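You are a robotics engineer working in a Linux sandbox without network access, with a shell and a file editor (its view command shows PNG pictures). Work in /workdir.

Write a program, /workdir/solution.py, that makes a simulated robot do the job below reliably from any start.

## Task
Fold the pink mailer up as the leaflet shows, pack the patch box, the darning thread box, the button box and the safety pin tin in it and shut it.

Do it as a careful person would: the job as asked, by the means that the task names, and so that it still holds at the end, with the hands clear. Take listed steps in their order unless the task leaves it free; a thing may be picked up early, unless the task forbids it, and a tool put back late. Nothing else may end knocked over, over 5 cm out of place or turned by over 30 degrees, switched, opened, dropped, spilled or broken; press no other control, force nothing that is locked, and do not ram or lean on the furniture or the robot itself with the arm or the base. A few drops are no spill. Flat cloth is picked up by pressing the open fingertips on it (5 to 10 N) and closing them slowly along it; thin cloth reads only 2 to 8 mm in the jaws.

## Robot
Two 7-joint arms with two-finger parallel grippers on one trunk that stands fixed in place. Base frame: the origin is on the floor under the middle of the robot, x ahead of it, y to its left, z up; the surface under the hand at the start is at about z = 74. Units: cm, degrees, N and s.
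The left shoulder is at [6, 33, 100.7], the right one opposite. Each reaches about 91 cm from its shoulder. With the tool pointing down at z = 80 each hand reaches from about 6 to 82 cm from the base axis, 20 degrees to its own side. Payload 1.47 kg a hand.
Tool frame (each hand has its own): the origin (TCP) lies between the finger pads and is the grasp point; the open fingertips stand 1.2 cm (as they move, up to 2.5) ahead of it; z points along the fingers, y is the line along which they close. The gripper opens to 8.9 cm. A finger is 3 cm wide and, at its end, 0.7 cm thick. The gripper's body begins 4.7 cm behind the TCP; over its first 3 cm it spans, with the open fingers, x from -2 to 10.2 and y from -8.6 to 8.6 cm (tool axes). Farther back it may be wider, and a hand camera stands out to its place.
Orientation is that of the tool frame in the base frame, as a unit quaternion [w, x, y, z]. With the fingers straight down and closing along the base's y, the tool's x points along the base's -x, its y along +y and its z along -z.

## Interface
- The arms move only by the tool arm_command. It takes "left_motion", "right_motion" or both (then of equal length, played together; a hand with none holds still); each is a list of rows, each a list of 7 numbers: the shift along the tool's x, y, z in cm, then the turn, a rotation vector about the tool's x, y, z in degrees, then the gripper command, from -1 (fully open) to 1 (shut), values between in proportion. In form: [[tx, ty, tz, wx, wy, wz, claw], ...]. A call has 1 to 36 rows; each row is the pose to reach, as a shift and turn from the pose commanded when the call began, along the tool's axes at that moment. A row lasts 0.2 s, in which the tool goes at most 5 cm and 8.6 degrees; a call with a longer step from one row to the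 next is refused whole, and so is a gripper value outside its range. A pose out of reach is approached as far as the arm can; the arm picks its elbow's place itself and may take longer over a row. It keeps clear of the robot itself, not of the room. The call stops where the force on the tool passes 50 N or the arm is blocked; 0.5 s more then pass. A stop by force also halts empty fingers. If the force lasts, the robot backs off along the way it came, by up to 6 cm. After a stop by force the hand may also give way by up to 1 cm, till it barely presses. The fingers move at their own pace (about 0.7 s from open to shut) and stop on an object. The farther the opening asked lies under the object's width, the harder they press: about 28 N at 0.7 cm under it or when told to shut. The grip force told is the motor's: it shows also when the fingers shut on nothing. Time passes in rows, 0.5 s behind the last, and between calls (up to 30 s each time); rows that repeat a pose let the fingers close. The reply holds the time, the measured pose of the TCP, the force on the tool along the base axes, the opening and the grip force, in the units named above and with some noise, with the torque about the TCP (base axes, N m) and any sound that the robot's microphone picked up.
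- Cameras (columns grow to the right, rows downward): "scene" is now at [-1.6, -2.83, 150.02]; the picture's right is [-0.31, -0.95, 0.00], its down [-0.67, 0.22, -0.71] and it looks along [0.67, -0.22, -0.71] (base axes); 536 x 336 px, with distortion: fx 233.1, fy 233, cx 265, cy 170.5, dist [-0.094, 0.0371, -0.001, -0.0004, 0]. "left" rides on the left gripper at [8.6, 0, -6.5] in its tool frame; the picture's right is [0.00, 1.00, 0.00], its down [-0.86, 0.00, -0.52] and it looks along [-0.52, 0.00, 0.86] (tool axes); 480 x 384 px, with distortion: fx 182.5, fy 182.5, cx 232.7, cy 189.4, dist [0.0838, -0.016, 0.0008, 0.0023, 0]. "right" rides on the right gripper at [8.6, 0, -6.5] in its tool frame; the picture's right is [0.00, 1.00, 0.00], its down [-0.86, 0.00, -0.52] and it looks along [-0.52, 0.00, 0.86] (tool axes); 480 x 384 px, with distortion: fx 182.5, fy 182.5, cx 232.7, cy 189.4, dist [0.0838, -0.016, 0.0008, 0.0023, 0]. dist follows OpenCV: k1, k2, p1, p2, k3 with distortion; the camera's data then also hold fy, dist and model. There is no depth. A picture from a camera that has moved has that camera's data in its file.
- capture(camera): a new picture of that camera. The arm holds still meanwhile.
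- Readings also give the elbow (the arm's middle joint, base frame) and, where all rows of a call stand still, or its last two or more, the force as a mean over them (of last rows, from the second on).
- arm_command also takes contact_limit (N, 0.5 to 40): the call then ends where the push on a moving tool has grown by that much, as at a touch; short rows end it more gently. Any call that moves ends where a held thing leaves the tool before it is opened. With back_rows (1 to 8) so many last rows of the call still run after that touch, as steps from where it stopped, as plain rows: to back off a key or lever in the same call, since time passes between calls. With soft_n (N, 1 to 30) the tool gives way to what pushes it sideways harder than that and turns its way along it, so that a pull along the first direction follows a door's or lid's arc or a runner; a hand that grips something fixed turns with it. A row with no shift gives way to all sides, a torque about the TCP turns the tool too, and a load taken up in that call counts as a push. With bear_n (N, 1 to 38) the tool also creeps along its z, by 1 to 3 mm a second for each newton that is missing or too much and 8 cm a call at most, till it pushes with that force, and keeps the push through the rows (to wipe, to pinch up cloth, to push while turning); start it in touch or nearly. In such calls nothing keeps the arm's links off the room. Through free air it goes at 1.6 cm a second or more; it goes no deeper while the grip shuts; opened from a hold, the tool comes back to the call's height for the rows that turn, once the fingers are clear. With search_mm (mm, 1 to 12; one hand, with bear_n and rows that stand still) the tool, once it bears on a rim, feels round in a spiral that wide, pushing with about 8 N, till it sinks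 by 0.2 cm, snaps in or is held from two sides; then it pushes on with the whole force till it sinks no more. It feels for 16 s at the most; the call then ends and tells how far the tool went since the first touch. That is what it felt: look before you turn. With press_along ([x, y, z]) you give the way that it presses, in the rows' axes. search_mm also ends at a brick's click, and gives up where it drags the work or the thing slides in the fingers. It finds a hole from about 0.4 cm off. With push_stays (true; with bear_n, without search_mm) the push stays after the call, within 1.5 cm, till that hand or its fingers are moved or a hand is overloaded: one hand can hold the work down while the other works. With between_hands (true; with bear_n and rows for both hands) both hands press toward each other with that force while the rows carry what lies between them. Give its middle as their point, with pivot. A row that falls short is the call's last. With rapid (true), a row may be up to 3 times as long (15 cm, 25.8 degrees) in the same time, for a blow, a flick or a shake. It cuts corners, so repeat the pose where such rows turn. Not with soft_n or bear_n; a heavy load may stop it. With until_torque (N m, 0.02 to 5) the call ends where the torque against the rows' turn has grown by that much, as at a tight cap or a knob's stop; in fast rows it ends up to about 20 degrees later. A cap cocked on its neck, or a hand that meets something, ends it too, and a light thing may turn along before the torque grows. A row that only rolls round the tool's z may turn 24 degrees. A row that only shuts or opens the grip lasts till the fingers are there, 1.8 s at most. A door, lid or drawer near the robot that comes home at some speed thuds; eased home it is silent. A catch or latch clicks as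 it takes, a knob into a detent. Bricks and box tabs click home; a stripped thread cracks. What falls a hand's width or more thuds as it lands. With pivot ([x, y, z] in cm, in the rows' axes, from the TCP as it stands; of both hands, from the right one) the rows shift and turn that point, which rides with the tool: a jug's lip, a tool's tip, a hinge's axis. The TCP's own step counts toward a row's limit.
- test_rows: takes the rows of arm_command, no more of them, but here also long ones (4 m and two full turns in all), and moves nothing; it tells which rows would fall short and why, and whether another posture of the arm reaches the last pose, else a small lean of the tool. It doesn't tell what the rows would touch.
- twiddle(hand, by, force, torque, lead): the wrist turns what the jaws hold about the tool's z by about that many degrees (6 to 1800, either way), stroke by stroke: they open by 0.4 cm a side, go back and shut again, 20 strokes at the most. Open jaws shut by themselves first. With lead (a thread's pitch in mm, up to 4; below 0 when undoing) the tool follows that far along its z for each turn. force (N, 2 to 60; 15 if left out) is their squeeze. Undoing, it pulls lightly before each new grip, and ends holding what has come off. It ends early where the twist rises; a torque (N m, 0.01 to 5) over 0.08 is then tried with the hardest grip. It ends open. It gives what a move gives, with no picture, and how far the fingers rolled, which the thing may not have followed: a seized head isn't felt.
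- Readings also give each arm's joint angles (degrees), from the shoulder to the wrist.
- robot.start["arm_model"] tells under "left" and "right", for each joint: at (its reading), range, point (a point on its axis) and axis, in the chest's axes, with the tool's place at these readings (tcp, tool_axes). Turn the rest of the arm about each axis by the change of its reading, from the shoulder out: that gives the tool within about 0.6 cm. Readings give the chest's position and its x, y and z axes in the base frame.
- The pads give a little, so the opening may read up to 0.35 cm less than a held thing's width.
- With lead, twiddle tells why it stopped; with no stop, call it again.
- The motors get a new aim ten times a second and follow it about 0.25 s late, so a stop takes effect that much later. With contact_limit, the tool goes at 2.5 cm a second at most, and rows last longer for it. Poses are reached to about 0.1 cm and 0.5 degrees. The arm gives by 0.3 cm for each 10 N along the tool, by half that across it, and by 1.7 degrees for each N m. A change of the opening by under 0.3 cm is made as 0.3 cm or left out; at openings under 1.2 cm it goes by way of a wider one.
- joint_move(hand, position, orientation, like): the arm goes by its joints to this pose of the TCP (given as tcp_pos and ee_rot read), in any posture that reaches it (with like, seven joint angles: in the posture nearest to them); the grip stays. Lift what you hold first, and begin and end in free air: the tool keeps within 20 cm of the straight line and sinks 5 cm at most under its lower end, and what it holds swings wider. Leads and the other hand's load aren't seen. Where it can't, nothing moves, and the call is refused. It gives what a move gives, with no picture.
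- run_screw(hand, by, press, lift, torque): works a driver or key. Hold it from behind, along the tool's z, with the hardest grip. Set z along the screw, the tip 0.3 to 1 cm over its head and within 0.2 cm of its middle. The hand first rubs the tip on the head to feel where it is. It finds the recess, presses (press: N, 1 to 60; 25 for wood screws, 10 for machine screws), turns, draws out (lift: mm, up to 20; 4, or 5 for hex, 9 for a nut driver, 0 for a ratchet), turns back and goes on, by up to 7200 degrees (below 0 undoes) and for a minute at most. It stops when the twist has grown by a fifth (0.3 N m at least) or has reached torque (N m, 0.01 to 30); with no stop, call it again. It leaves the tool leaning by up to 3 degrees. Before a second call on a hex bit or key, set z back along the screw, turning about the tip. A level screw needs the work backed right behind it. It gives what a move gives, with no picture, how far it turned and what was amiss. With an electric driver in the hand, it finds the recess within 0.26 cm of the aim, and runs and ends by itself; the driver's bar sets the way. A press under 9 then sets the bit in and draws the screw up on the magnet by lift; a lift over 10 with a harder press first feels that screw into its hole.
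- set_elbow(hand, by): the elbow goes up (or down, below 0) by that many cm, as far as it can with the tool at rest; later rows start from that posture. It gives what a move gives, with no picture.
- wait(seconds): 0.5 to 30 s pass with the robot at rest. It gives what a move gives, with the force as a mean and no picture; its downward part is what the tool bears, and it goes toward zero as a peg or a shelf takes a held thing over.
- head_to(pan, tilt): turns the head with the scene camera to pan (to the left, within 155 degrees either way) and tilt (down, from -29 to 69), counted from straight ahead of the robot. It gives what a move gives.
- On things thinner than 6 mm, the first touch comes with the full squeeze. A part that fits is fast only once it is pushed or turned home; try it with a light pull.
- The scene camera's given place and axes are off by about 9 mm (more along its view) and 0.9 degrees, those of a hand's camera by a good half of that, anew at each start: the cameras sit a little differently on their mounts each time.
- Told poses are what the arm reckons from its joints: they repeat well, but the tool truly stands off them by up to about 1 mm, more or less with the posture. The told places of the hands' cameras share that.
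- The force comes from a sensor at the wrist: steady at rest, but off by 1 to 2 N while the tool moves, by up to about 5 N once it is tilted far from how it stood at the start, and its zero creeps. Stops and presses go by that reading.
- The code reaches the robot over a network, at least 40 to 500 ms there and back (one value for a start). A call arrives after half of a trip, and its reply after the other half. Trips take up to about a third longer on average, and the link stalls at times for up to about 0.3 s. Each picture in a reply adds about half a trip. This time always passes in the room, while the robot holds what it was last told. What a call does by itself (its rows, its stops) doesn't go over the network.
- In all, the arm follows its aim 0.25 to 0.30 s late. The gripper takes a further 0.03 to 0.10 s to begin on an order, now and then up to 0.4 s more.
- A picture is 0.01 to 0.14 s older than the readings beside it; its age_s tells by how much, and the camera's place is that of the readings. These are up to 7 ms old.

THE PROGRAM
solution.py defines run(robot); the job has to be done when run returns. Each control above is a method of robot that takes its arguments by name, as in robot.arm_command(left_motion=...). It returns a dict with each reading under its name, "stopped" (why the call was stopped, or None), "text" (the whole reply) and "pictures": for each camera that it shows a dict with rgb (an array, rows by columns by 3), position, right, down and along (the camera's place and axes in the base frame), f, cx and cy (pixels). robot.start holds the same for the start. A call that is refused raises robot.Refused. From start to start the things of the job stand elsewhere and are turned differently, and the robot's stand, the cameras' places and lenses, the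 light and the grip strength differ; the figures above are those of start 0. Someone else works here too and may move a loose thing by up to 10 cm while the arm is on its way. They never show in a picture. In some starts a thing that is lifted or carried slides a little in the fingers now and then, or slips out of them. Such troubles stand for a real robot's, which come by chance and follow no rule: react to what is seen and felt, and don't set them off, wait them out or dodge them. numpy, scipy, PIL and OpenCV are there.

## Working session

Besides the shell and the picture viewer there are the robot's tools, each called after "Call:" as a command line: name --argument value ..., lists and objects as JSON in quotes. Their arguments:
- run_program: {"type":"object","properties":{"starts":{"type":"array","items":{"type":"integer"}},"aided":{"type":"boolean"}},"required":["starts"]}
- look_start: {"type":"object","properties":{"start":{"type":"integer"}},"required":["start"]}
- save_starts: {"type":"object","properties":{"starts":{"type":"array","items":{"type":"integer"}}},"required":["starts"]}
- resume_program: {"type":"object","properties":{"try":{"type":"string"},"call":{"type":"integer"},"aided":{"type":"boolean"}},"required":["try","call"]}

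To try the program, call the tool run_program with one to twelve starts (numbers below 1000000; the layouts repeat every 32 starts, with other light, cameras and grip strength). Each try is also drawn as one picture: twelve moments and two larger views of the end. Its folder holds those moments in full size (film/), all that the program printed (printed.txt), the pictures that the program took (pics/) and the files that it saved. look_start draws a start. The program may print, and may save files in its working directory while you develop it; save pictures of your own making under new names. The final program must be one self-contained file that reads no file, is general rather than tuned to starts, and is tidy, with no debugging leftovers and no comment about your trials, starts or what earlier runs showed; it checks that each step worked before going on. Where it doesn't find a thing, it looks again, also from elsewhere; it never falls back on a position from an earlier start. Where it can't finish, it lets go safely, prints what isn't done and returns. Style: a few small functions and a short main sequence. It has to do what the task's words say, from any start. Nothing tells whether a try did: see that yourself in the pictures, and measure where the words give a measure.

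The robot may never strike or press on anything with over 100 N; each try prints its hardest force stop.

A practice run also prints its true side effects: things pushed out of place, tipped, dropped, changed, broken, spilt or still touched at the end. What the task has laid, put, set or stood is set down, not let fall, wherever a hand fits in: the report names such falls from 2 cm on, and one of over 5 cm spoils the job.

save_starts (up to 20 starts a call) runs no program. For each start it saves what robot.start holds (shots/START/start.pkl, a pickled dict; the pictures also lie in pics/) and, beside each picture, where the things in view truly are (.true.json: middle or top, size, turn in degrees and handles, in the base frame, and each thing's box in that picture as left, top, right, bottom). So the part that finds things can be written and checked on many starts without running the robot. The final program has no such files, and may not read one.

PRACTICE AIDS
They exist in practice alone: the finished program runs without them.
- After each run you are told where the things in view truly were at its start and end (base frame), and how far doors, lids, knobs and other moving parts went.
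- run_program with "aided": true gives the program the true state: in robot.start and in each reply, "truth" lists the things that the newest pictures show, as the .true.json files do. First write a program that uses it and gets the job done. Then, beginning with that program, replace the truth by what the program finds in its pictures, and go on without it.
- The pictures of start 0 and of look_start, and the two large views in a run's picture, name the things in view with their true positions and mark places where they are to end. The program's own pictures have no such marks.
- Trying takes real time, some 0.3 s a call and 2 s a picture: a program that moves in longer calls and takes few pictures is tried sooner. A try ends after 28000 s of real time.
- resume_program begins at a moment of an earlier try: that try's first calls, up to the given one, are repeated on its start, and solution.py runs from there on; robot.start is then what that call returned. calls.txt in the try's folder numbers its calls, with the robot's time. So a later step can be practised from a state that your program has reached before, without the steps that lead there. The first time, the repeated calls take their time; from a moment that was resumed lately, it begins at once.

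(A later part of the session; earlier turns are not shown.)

```bash
cd /workdir && ls && cat mk.sh && wc -l dev/*.py && cat dev/core.py
```

```text
__pycache__
dev
final.py
mk.sh
old
pics
runs
shots
solution.py
start0
tmp
cat dev/core.py dev/sight.py dev/lay.py dev/steps.py dev/main.py > final.py; cat final.py dev/dbg.py dev/t.py > solution.py; python3 -m py_compile solution.py
  188 dev/core.py
  155 dev/dbg.py
   10 dev/e1.py
   31 dev/e10.py
   23 dev/e11.py
   22 dev/e2.py
   34 dev/e3.py
   33 dev/e4.py
   39 dev/e5.py
   23 dev/e6.py
   35 dev/e7.py
   22 dev/e8.py
   28 dev/e9.py
    9 dev/elb.py
  111 dev/lay.py
  112 dev/lib0.py
   47 dev/main.py
   13 dev/mont.py
   40 dev/s1.py
  208 dev/sight.py
  363 dev/steps.py
   12 dev/sum.py
    0 dev/t.py
   20 dev/t_all.py
   12 dev/t_pack.py
    6 dev/tr.py
 1596 total
import re
from collections import namedtuple
from contextlib import suppress

import cv2
import numpy as np
from scipy.ndimage import map_coordinates
from scipy.optimize import least_squares
from scipy.spatial.transform import Rotation

TABLE = 74.0
DOWN = np.diag([-1.0, 1.0, -1.0])
UP = np.eye(7)[2]
POSTURE = (0, -10, 0, 130, 20, 65, -80)


class Failed(Exception):
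    """A step did not have its effect."""


def check(condition, trouble):
    if not condition:
        raise Failed(trouble)


def turn(axis, degrees):
    return Rotation.from_euler(axis, degrees, degrees=True).as_matrix()


def cs(degrees):
    return np.array([np.cos(np.radians(degrees)), np.sin(np.radians(degrees))])


def wrapped(degrees):
    return (degrees + 180) % 360 - 180


def fingertip(width):
    """How far the fingertips stand ahead of the TCP at this opening."""
    link = np.arccos((width / 2 - 0.9) / 5.5) - np.radians(49.85)
    return 1.2 + 3.5465 * np.sin(link) + 4.2039 * (np.cos(link) - 1)


def attitude(lean_x, lean_y, spin):
    """Tool axes with the wrist leaning toward +x and +y and the camera at the bearing spin."""
    return Rotation.from_rotvec([-lean_y, lean_x, 0], degrees=True).as_matrix() @ turn('z', spin - 180) @ DOWN


def tool_pose(way):
    axes = attitude(*way[3:6])
    return way[:3] - axes[:, 2] * fingertip(way[6]), axes


class Hand:
    """One arm. A waypoint is (fingertip x, y, z, lean x, lean y, spin, opening)."""

    def __init__(self, cell, name):
        self.cell, self.name = cell, name
        self.side = 1 if name == 'left' else -1
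        self.opening = float(self.read('width'))

    def read(self, key):
        return np.array(self.cell.last[f'{self.name}_{key}'], float)

    def pose(self):
        return self.read('tcp_pos'), Rotation.from_quat(np.roll(self.read('ee_rot'), -1)).as_matrix()

    def here(self):
        """The measured pose as a waypoint in the base frame, with the opening last asked."""
        place, axes = self.pose()
        up = -axes[:2, 2]
        lean = up / max(np.linalg.norm(up), 1e-9) * np.degrees(np.arccos(np.clip(-axes[2, 2], -1, 1)))
        flat = attitude(*lean, 0).T @ axes
        spin = np.degrees(np.arctan2(-flat[1, 0], flat[0, 0]))
        wound = self.side * (self.read('joint angles')[6] + 350)
        spin += 360 * round((wound - spin) / 360)
        return np.array([*(place + axes[:, 2] * fingertip(self.opening)), *lean, spin, self.opening])

    def height(self):
        return self.here()[2] - TABLE

    def way(self, frame, x, y, z, lean_x, lean_y, spin, width):
        """A waypoint given in a frame on the table, with y and spin counted toward this hand's own side."""
        flat = turn('z', frame[2])[:2, :2]
        return np.array([*(frame[:2] + flat @ [x, self.side * y]), TABLE + z,
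                         *(flat @ [lean_x, self.side * lean_y]), frame[2] + self.side * spin, width])

    def steps(self, ways, speed):
        """Waypoints one row apart, along straight legs from here through these."""
        out, last = [], self.here()
        for way in ways:
            shift = np.linalg.norm(tool_pose(way)[0] - tool_pose(last)[0]) / speed
            count = int(max(1, np.ceil(max(shift, np.linalg.norm((way - last)[3:6]) / 7.5))))
            out += [last + (way - last) * k / count for k in range(1, count + 1)]
            last = way
        return out

    def rows(self, ways):
        place, axes = self.pose()
        rows = []
        for way in ways:
            to_place, to_axes = tool_pose(way)
            twist = Rotation.from_matrix(axes.T @ to_axes).as_rotvec(degrees=True)
            rows.append([*(axes.T @ (to_place - place)), *twist, np.clip(1 - 2 * way[6] / 8.9, -1, 1)])
        return np.array(rows).tolist()

    def follow(self, ways, speed=4.0, **options):
        """Play the waypoints at that many cm a row; tells whether a touch ended the move."""
        todo = self.steps(ways, speed)
        while todo:
            part = (todo + todo[-1:])[:36]
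            reply = self.cell.call('arm_command', **{f'{self.name}_motion': self.rows(part)}, **options)
            stop = reply['stopped'] or ''
            row = re.search(r'in row (\d+)', stop)
            done = max(int(row[1]) - 2, 0) if row else len(part)
            self.opening = part[:done + 1][-1][6]
            if 'as was asked' in stop:
                return True
            check(not stop or 'left the tool' in stop, stop)
            todo = self.steps(todo[done:], 4.0)
        check(options or np.linalg.norm((self.here() - ways[-1])[:3]) < 4, f'the {self.name} hand fell short')
        return False

    def go(self, *spots, speed=4.0, **options):
        """Follow waypoints given in the mailer's frame."""
        return self.follow([self.way(self.cell.frame, *spot) for spot in spots], speed, **options)

    def bear(self, ways, force, along=(0, 0, -1), **options):
        """Follow the waypoints while pushing with that force along a direction of the base frame."""
        self.follow(ways, 1.0, bear_n=force, press_along=(self.pose()[1].T @ along).tolist(), **options)

    def press(self, force):
        """Bear straight down and ease off any side load; the push stays until the hand moves again."""
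        self.bear([self.here()] * 4, force, push_stays=True)
        for _ in range(6):
            way = self.here()
            way[:2] += self.read('contact_force')[:2] / 12
            self.bear([way] * 4, force, push_stays=True)
            if self.read('contact_force')[2] > 0.6 * force:
                return
        raise Failed(f'the {self.name} hand finds nothing to bear on')

    def open(self, width, lift=0.1):
        """Open the fingers where they are."""
        way = self.here() + lift * UP
        way[:3] += self.pose()[1][:, 2] * (fingertip(width) - fingertip(self.opening))
        way[6] = width
        self.follow([way] * 3)

    def rise(self, height):
        if self.height() < height - 1:
            self.follow([self.here() + (height - self.height()) * UP])

    def park(self, height=19):
        """Wait beside the mailer, the camera looking down on it and the elbow over the shoulder."""
        way = self.way(self.cell.frame, -1, 25, height, 0, 35, 270, self.opening)
        if abs(self.here() - way).max() > 3:
            self.rise(14)
            place, axes = tool_pose(way)
            self.cell.call('joint_move', hand=self.name, position=place.tolist(), like=POSTURE,
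                           orientation=np.roll(Rotation.from_matrix(axes).as_quat(), 1).tolist())

    def view(self):
        return self.cell.view(self.name)


class Cell:
    """The robot, and what is known of the mailer: its frame (x, y, yaw) and its present outline."""

    def __init__(self, robot):
        self.robot, self.last = robot, robot.start
        self.hands = self.left, self.right = Hand(self, 'left'), Hand(self, 'right')
        self.left.other, self.right.other = self.right, self.left
        self.mounts = {camera: np.zeros(6) for camera in ('left', 'right', 'scene')}
        self.frame, self.outline = np.array([50.0, 0, 0]), BLANK

    def call(self, control, **arguments):
        try:
            self.last = {**self.last, **getattr(self.robot, control)(**arguments)}
        except self.robot.Refused as refusal:
            raise Failed(f'a move was refused: {refusal}') from None
        return self.last

    def wait(self, seconds):
        self.call('wait', seconds=seconds)

    def view(self, camera):
        return View(self.call('capture', camera=camera)['pictures'][camera], self.mounts[camera])
```

```bash
cd /workdir && cat dev/steps.py dev/main.py
```

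```text
# ---------------------------------------------------------------- front and back walls

FRONT, BACK, SIDE, RIM = 5.13, 5.16, 9.32, 7.85
HOLD = (0, 35, 270)


def pin(hand, x, y, width):
    """Hold the flat card down with open fingers."""
    hand.rise(10)
    hand.go((x, y, 10, *HOLD, width))
    hand.go((x, y, 3, *HOLD, width), (x, y, 1.7, *HOLD, width), speed=2.5)
    hand.press(32)


def lift_front_edge(hand):
    """Swing front wall and base up by the friction of one pad and lay them back; their creases keep a bend."""
    def place(advance, z):
        return (-8.355 + advance + 17.8 - np.sqrt(17.8 ** 2 - z ** 2), 3, z + 0.2, -2.6, 0, 270, 8.9)

    inward = np.array([*cs(hand.cell.frame[2]), 0])
    touch = hand.way(hand.cell.frame, *place(0, 0))
    for _ in range(3):
        hand.go(place(-3.6, 9))
        hand.go(place(-1.3, 2), place(-1.2, 0), speed=1.5)
        hand.bear([hand.way(hand.cell.frame, *place(-1.2, 0.07))] * 14, 8, inward)
        start = (hand.here() - touch)[:3] @ inward
        hand.go(*[place(start + 0.15 * min(z, 1) + 0.01 * z, z) for z in (0.2, 0.4, 0.7, *range(1, 13))])
        held = hand.read('contact_force') @ inward < -2.5
        hand.go(*[place(start, z) for z in (12, 10, 8, 6, 4)], place(-2.5, 4), speed=2)
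        if held:
            return
    raise Failed('the front edge does not come up')


def behind_front(angle, y):
    """Shut fingers against the outer face of the front wall when it stands at this angle."""
    x, z = np.array([-FRONT, 0.15]) + 6.3 * cs(180 - angle) + 0.6 * cs(270 - angle)
    return (x, y, max(z, 0.7), -40, 0, 270, 0)


def behind_lid(angle, radius=21):
    """Shut fingers against the outer face of back wall and lid when they stand at this angle."""
    x, z = np.array([BACK, 0.15]) + radius * cs(angle) + (0.3 + 1.5 * cs(angle)[1]) * cs(angle - 90)
    return (x, np.interp(angle, [20, 50], [5, 3]), max(z, 0.7),
            np.interp(angle, [10, 40], [-12, 0]), np.interp(angle, [75, 115], [45, 15]), 360, 0)


UNDER_LID = [(10, 22, 16, 0, 45, 360, 0), (26, 13, 10, -12, 45, 360, 0), (26, 10, 0.7, -12, 45, 360, 0), behind_lid(0)]


def start_creases(c):
    """Bend the front and the back crease so that a finger gets under front wall and lid."""
    hand = c.left
    hand.go((-12, 8, 14, -2.6, 0, 270, 8.9))
    pin(hand.other, 9.3, 0, 4.5)
    c.outline = CHAINS
    lift_front_edge(hand)
    hand.go((-16, 3, 6, -40, 0, 270, 0), (-14.5, 3, 0.7, -40, 0, 270, 0), behind_front(0, 3))
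    pin(hand.other, 0, 3, 2)
    hand.go(*[behind_front(angle, 3) for angle in range(10, 81, 10)], speed=1.5)
    bending = hand.read('contact_force')
    hand.go(behind_front(50, 3), (-15, 3, 7, -40, 0, 270, 0))
    check(np.linalg.norm(bending - hand.read('contact_force')) > 1.2, 'the finger missed the front wall')
    hand.go((-12, 12, 16, 0, 0, 300, 0))


def raise_back(c):
    """Bend the back wall so far over that it springs back to upright."""
    hand = c.left
    if hand.other.height() > 3:
        pin(hand.other, 0, 3, 2)
    hand.go(*UNDER_LID)
    hand.go(*[behind_lid(angle) for angle in range(10, 71, 10)], speed=2)
    hand.go(*[behind_lid(angle) for angle in range(60, 19, -10)])
    view, = look(c, [hand.other])
    check(pink_at(c, view, [25], [-5, -3, -1], 6.5) > 0.5, 'the finger missed the lid')
    pin(hand.other, 0, 20, 8)
    hand.go(*[behind_lid(angle) for angle in range(30, 131, 10)], behind_lid(134), speed=2)
    hand.go(behind_lid(133, 8), (1.2, 5, 5.5, 0, 15, 360, 0), speed=2)
    hand.go((0.4, 5, 3.2, 0, 15, 360, 0), speed=0.5)
    for _ in range(14):
        hand.follow([hand.here() + max(2.9 - hand.height(), -0.25 * (hand.read('contact_force')[2] < 21)) * UP])
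    hand.go(behind_lid(130, 9), *[behind_lid(angle) for angle in range(125, 69, -11)], (14, 20, 22, 0, 45, 360, 0), speed=2)
    check(min(pink_at(c, view, [17, 18], [0], 0) for view in look(c)) < 0.6, 'the back wall does not stand')


def raise_front(c):
    """Bend the front wall so far over that it springs back to upright."""
    hand = c.left
    pin(hand.other, 0, 20, 8)
    hand.go((-14, 14, 16, -10, 0, 270, 0), (-15, -3, 9, -40, 0, 270, 0), (-14.5, -3, 1.5, -40, 0, 270, 0),
            behind_front(10, -3))
    hand.go(*[behind_front(angle, -3) for angle in range(20, 146, 5)], speed=1.5)
    hand.press(13)
    c.wait(10)
    hand.go(*[behind_front(angle, -3) for angle in range(130, 59, -10)], (-12, 6, 12, -40, 0, 270, 0),
            (-8, 22, 16, *HOLD, 0))
    check(max(pink_at(c, view, [-8.5], [-5, 0, 5], 0) for view in look(c)) < 0.5, 'the front wall does not stand')


# ---------------------------------------------------------------- ears and side walls

def pinch_front(hand):
    """Hold the box by its front wall, upright and down on the table."""
    hand.go((-FRONT - 0.5, 14, 16, *HOLD, 6), (-FRONT - 0.5, 4.3, 14, *HOLD, 6))
    hand.go((-FRONT - 0.5, 4.3, 5, *HOLD, 6), (-FRONT, 4.3, 5, *HOLD, 3), speed=2)
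    hand.go(*[(-FRONT, 4.3, 5, *HOLD, width) for width in (2, 1.5, 1, 0.5, 0, 0, 0)])
    check(0.15 < hand.read('width') < 0.5, 'the front wall is not between the fingers')
    hand.press(7)


def fold_ear(hand, end):
    """Push the ear at this end (-1 front, 1 back) far into the box, so that it springs back to square."""
    pose = (0, 45, 540, 0)
    path = [(11, 15), (11, 11.2), (9.2, 11.7)] if end > 0 else [(9.5, 15), (9, 12.3)]
    path += [(FRONT + 1.5, 9.46) + 3.6 * cs(90 + angle) + 0.15 * cs(angle) for angle in range(-24, 76, 12)]
    path += [(1.7, 9.6), (1.6, 7.5), (1.6, 6.1)]
    spots = [(end * x, y, 1.1, *pose) for x, y in path]
    hand.go((end * 10, 19, 6, *pose), spots[0])
    hand.go(*spots[1:], speed=1)
    hand.cell.wait(3)
    hand.go((end * 1.6, 12, 1.5, *pose), (end * 1.6, 18, 5, *pose), speed=2)


def fold_ears(c, hand):
    pinch_front(hand.other)
    hand.go((-8, 22, 16, 0, 45, 360, 0), (-8, 22, 16, 0, 45, 540, 0))
    for end in (-1, 1):
        fold_ear(hand, end)
    hand.go((-4, 22, 16, 0, 45, 540, 0), (-4, 22, 16, 0, 45, 360, 0))
    hand.other.open(5)
    view = look(c)[c.hands.index(hand)]
    check(pink_at(c, view, [-5.9, 6.4], hand.side * np.array([11, 12]), 0) < 0.3, 'an ear still sticks out')


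def behind_side(angle):
    """Fingers against the outer face of the inner side wall, which rolls over the outer one from 90 degrees on."""
    hinge, radius = ((SIDE, 0.15), 13.3) if angle <= 90 else ((SIDE, RIM), 5.6)
    pose = (np.interp(angle, [60, 100], [0, -10]), np.interp(angle, [60, 100, 150], [40, 10, 0]),
            np.interp(angle, [60, 120], [270, 180]))
    width = np.interp(angle, [120, 180], [0, 6])
    normal = cs(angle - 90)
    gap = 0.15 + abs(normal @ attitude(*pose)[1:, :2]) @ [1.5, 0.65]
    y, z = hinge + radius * cs(angle) + gap * normal
    return (-1, y + width / 2, z, *pose, width)


def latch_side(hand):
    """Squeeze the inner wall against the outer one, then press it down until its tabs click into the base."""
    def astride(z, width):
        return (-0.3, 9.5 - max(width, 1) / 2, z, -10, 0, 180, width)

    hand.go((-0.3, 7.2, 3.7, -10, 0, 180, 6), speed=0.7)
    for z, widths in ((3.7, (6, 2, 1.5, 0)), (2.3, (2, 1.5, 0)), (2.0, (2, 1.5, 0))):
        for wide, narrow in zip(widths, widths[1:]):
            hand.go(*[astride(z, width) for width in np.linspace(wide, narrow, 8)])
        check(0.7 < hand.read('width') < 1.5, 'the side wall is not between the fingers')
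        hand.go(*[(-0.3, 9, z + 0.2, -10, 0, 180, 2)] * 3)
        hand.go((-0.3, 9, 2.2, -10, 0, 180, 2))
        hand.bear([hand.here()] * 8, 12)
        latched = 'click' in hand.cell.last['text'] or hand.height() < 1.45
        hand.go((-0.3, 9, 3.9 if latched else 2.4, -10, 0, 180, 2))
        if latched:
            return
    raise Failed('the tabs do not click home')


def fold_side(c, hand):
    """Tip the box to get under this side, raise the outer wall and roll the inner one over the ears."""
    holder = hand.other
    pinch_front(holder)
    level = holder.here()
    holder.follow([level + holder.way(c.frame, 0, 1.15, 0.93, 0, 12, 0, 0) - holder.way(c.frame, *[0] * 7)], 0.3)
    hand.go((-2, 26, 16, 0, 40, 270, 0), (-1, 27.5, 8, 0, 40, 270, 0), (-1, 27.2, 3.3, 0, 40, 270, 0))
    hand.go(behind_side(20), behind_side(30), speed=1.5)
    holder.follow([level], 0.3)
    holder.press(7)
    hand.go(*[behind_side(angle) for angle in range(40, 91, 10)], speed=2)
    hand.go(*[behind_side(angle) for angle in range(100, 181, 10)], speed=1)
    latch_side(hand)
    hand.rise(14)
    hand.go((-3, 20, 16, 0, 10, 240, 2))
    holder.open(5)
    c.outline = HALF_BOX if hand is c.left else BOX
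    look(c)


# ---------------------------------------------------------------- packing

CARRY = (-10, 0, 180)
ON_TABLE = grid(np.arange(28, 82), np.arange(-64, 65), np.arange(0, 180, 15))
SEARCH_FROM = [(8, 30, 22, 10, 0, 210), (16, 24, 20, -10, 20, 330), (-8, 26, 24, 0, 10, 270)]


def find_item(c, item, first):
    """Look for an item over both sides of the table, from several places."""
    for place in SEARCH_FROM:
        for hand in (first, first.other):
            hand.go((*place, 8.9))
            pose = spot([hand.view()], item, ON_TABLE)
            hand.park()
            if pose is not None:
                return pose
    raise Failed('it is not in sight')


def across(hand, item, pose):
    """The frame in which to grip an item, turned so that the camera keeps off the box."""
    lowest = 35 if abs(pose[1] - hand.cell.frame[1]) > 29 else 125
    turned = 55 if item is ITEMS['safety pin tin'] else (hand.side * pose[2] - lowest) % 180
    return np.array([*pose[:2], hand.side * (lowest + turned)])


def pick_up(hand, item, pose):
    """Come down on an item, looking again on the way, and grip it. Gives the frame that it lay in."""
    width = 2 * abs(item.points[:, 1]).max()
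    for z in (14, 8, 3.5):
        for _ in range(4):
            frame = across(hand, item, pose)
            hand.follow([hand.way(frame, 0, 0, z, *CARRY, width + 2.5)], 3)
            last, pose = pose, spot([hand.view()], item, pose + grid(range(-12, 13), range(-12, 13), range(0, 180, 10)))
            check(pose is not None, 'it is not where it was')
            if np.linalg.norm((pose - last)[:2]) < 1.5:
                break
            hand.rise(8)
    frame = across(hand, item, pose)
    hand.follow([hand.way(frame, 0, 0, 2.6, *CARRY, width + 1.3)], 1.5)
    check(not hand.follow([hand.way(frame, 0, 0, 0.55, *CARRY, width + 1.3)], 0.5, contact_limit=5),
          'a finger came down on something')
    hand.follow([hand.way(frame, 0, 0, 0.55, *CARRY, width + more) for more in (0.6, 0, -1, -1, -1)])
    check(abs(hand.read('width') - width) < 0.4, 'the grip missed it')
    return frame


def set_down(hand, frame, x, level):
    """Lower what the hand holds until it bears; lets go and tells so only if that is at this level."""
    width, hold = hand.read('width'), hand.opening
    if not hand.follow([hand.way(frame, x, 0, level + 1.6, *CARRY, hold)], 0.5, contact_limit=5):
        hand.follow([hand.way(frame, x, 0, level - 0.2, *CARRY, hold)], 0.3, contact_limit=3)
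    if hand.height() < level + 1.2:
        hand.open(width + 1, 0.05)
        return True
    return False


def pack(c, name):
    """Lay an item in the middle of the box, on those that are in it."""
    item, before = ITEMS[name], list(ITEMS).index(name)
    pose = find_item(c, item, c.hands[before % 2])
    hand = c.left if pose[1] > c.frame[1] else c.right
    home = pick_up(hand, item, pose)
    width, hold = hand.read('width'), hand.opening
    way_in = [hand.way(home, 0, 0, 10.5, *CARRY, hold), hand.way(c.frame, -7, 21, 11, -10, 0, 235, hold),
              hand.way(c.frame, -3, 5, 11, *CARRY, hold), hand.way(c.frame, 0.35, 0, 10.5, *CARRY, hold)]
    for way in way_in:
        hand.follow([way], 2.5)
        check(abs(hand.read('width') - width) < 0.4, 'it slipped out of the fingers')
    placed_well = set_down(hand, c.frame, 0.35, 0.3 + 1.63 * before)
    hand.rise(11.5)
    if not placed_well:
        hand.follow(way_in[::-1], 2.5)
        set_down(hand, home, 0, 0.3)
        raise Failed('it does not go into the box')
    hand.go((-4, 4, 14, *CARRY, hand.opening), (-8, 20, 16, -10, 0, 250, 6))
    look(c)


# ---------------------------------------------------------------- the lid

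def hold_rim(hand):
    """Hold the box down by the rim of its front wall."""
    pose = (-25, 0, 180, 8)
    hand.go((-8, 18, 18, -10, 10, 240, 8), (-8, 10, 16, *pose), (-FRONT, 1, 11, *pose))
    hand.go((-FRONT, 1, 8.5, *pose), speed=1.5)
    hand.press(20)
    check(abs(hand.height() - RIM) < 0.8, 'the hand does not bear on the rim')


def leave_rim(hand):
    hand.rise(14)
    hand.go((-8, 18, 18, -10, 10, 240, 8))


def round_wing(angle):
    """One finger behind the lid, the other one on the wing when it is bent by this angle."""
    x, y = np.array([BACK, 8.22]) + np.interp(angle, [110, 160], [5.3, 3.4]) * cs(90 + angle) + 0.15 * cs(angle)
    front = x + np.interp(angle, [70, 90], [0.65, 0])
    back = BACK + np.interp(angle, [90, 135], [2, 0.15])
    return ((front + back) / 2, y + 0.75, 11.7, 0, 60, 450, back - front)


def fold_wing(c, hand):
    """Bend a wing almost onto the lid, so that it springs back to square."""
    hold_rim(hand.other)
    hand.go((1, 23, 18, 0, 35, 360, 1), (9, 20, 15, 0, 60, 450, 1), (8.5, 14.3, 11.7, 0, 60, 450, 1))
    hand.go(*[round_wing(angle) for angle in (*range(0, 140, 10), *range(140, 161, 5))], speed=1)
    c.wait(3)
    hand.go(*[round_wing(angle) for angle in range(150, 79, -10)], (3.5, 19, 14, 0, 60, 450, 7), speed=2)
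    hand.go((0, 24, 18, 0, 35, 360, 6))
    leave_rim(hand.other)
    view = look(c)[c.hands.index(hand)]
    check(pink_at(c, view, [BACK], hand.side * np.array([12.5, 13.5]), 13) < 0.5, 'the wing still sticks out')


def on_flap(angle, width, y=5.2):
    """Level fingers about the tuck flap when it is bent by this angle."""
    lid = np.interp(angle, [0, 20], [0, 8])
    x, z = np.array([BACK, RIM]) + 9.96 * cs(90 + lid) + 4.3 * cs(90 + lid + angle)
    return (x, y, z, 0, 90, 450 - lid - angle, width)


def fold_flap(c):
    hand = c.left
    hold_rim(hand.other)
    hand.go((2, 22, 20, 0, 50, 380, 5), on_flap(0, 5, 16), on_flap(0, 5), speed=3)
    hand.go(*[on_flap(0, width) for width in (4, 3, 2, 1, 0, 0, 0)])
    check(0.15 < hand.read('width') < 0.5, 'the flap is not between the fingers')
    hand.go(*[on_flap(angle, 0) for angle in range(5, 91, 5)])
    c.wait(3)
    check(hand.read('width') > 0.15, 'the flap slipped out of the fingers')
    hand.go(*[on_flap(angle, 0) for angle in range(80, 49, -10)], *[on_flap(50, 3)] * 3, on_flap(50, 3, 16))
    hand.go((-4, 24, 22, 0, 30, 360, 7))
    leave_rim(hand.other)
    look(c)


def astride_flap(lid, flap, width=5.8):
    """Open fingers over the crease between lid and flap, one on each, when they are at these angles."""
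    x, z = np.array([BACK, RIM]) + 9.96 * cs(90 + lid) + 0.15 / cs(flap / 2)[0] * cs(lid + flap / 2)
    back, front = np.tan(np.radians([lid, 180 - lid - flap]))
    depth = width / (back + front)
    return (x + depth * back - width / 2, 0, z - depth, 0, 0, 270, width)


def on_lid(lid):
    """The rear one of the open fingers on the lid when it is at this angle."""
    x, z = np.array([BACK, RIM]) + 3.9 * cs(90 + lid) + 0.15 * cs(lid)
    width = np.interp(lid, [56, 68], [5.8, 8])
    return (x - width / 2, 0, z, 0, 0, 270, width)


def shut_lid(c):
    """Lead the flap in behind the front wall and press the lid home."""
    hand = c.left
    hand.go((-2, 16, 27, 0, 0, 270, 7), (3.5, 0, 26, 0, 0, 270, 7))
    hand.go((3.2, 0, 18, 0, 0, 270, 7), speed=1.5)
    for angles in ((8, 92), (14, 97), (20, 102), (28, 108), (36, 113), (44, 115), (50, 115), (56, 114)):
        hand.go(astride_flap(*angles), speed=1)
    for lid in range(62, 93, 6):
        hand.go(on_lid(lid), speed=1)
    hand.rise(12)
    hand.go((-3.5, 0, 12, 0, 0, 180, 8), (-3.5, 0, 9.5, 0, 0, 180, 8))
    hand.press(12)
    check(hand.height() < RIM + 0.3, 'the lid does not go down')
    c.wait(10)
    hand.rise(14)
    hand.go((-3, 20, 16, 0, 10, 240, 6))
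    left, right = look(c)
    outside = (pink_at(c, left, [-3, 0, 3], [10.3], 0), pink_at(c, right, [-3, 0, 3], [-10.3], 0),
               pink_at(c, left, [-6], [-5, 0, 5], RIM))
    check(max(outside) < 0.5, 'a wing or the flap is outside the box')


# ---------------------------------------------------------------- the job

def let_go(c):
    """Open the hands and take them up and aside."""
    for hand in sorted(c.hands, key=Hand.height, reverse=True):
        with suppress(Failed):
            if hand.read('gripper_force') > 5 and hand.read('width') > 0.1:
                hand.open(min(hand.read('width') + 1.5, 8.9))
            hand.rise(19)
            hand.park()


def attempt(c, name, step, *arguments):
    """Do a step, if need be again after a new look; tells whether it worked."""
    for count in range(4):
        try:
            if count and step is not lay_square:
                look(c)
            step(c, *arguments)
            return True
        except Failed as trouble:
            print(f'Trouble trying to {name}: {trouble}.')
            let_go(c)
    return False


def plan(c):
    return [('lay the blank square', lay_square),
            ('start the front and back creases', start_creases),
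            ('raise the back wall', raise_back),
            ('raise the front wall', raise_front),
            *[(f'fold the {hand.name} ears', fold_ears, hand) for hand in c.hands],
            *[(f'fold and latch the {hand.name} side', fold_side, hand) for hand in c.hands],
            *[(f'pack the {name}', pack, name) for name in ITEMS],
            *[(f'fold the {hand.name} wing', fold_wing, hand) for hand in c.hands],
            ('fold the tuck flap', fold_flap),
            ('shut the lid', shut_lid)]


def run(robot):
    c = Cell(robot)
    todo = plan(c)
    while todo and attempt(c, *todo[0]):
        todo.pop(0)
    print('Not done: ' + '; '.join(step[0] for step in todo) if todo else 'The mailer is folded, packed and shut.')
```

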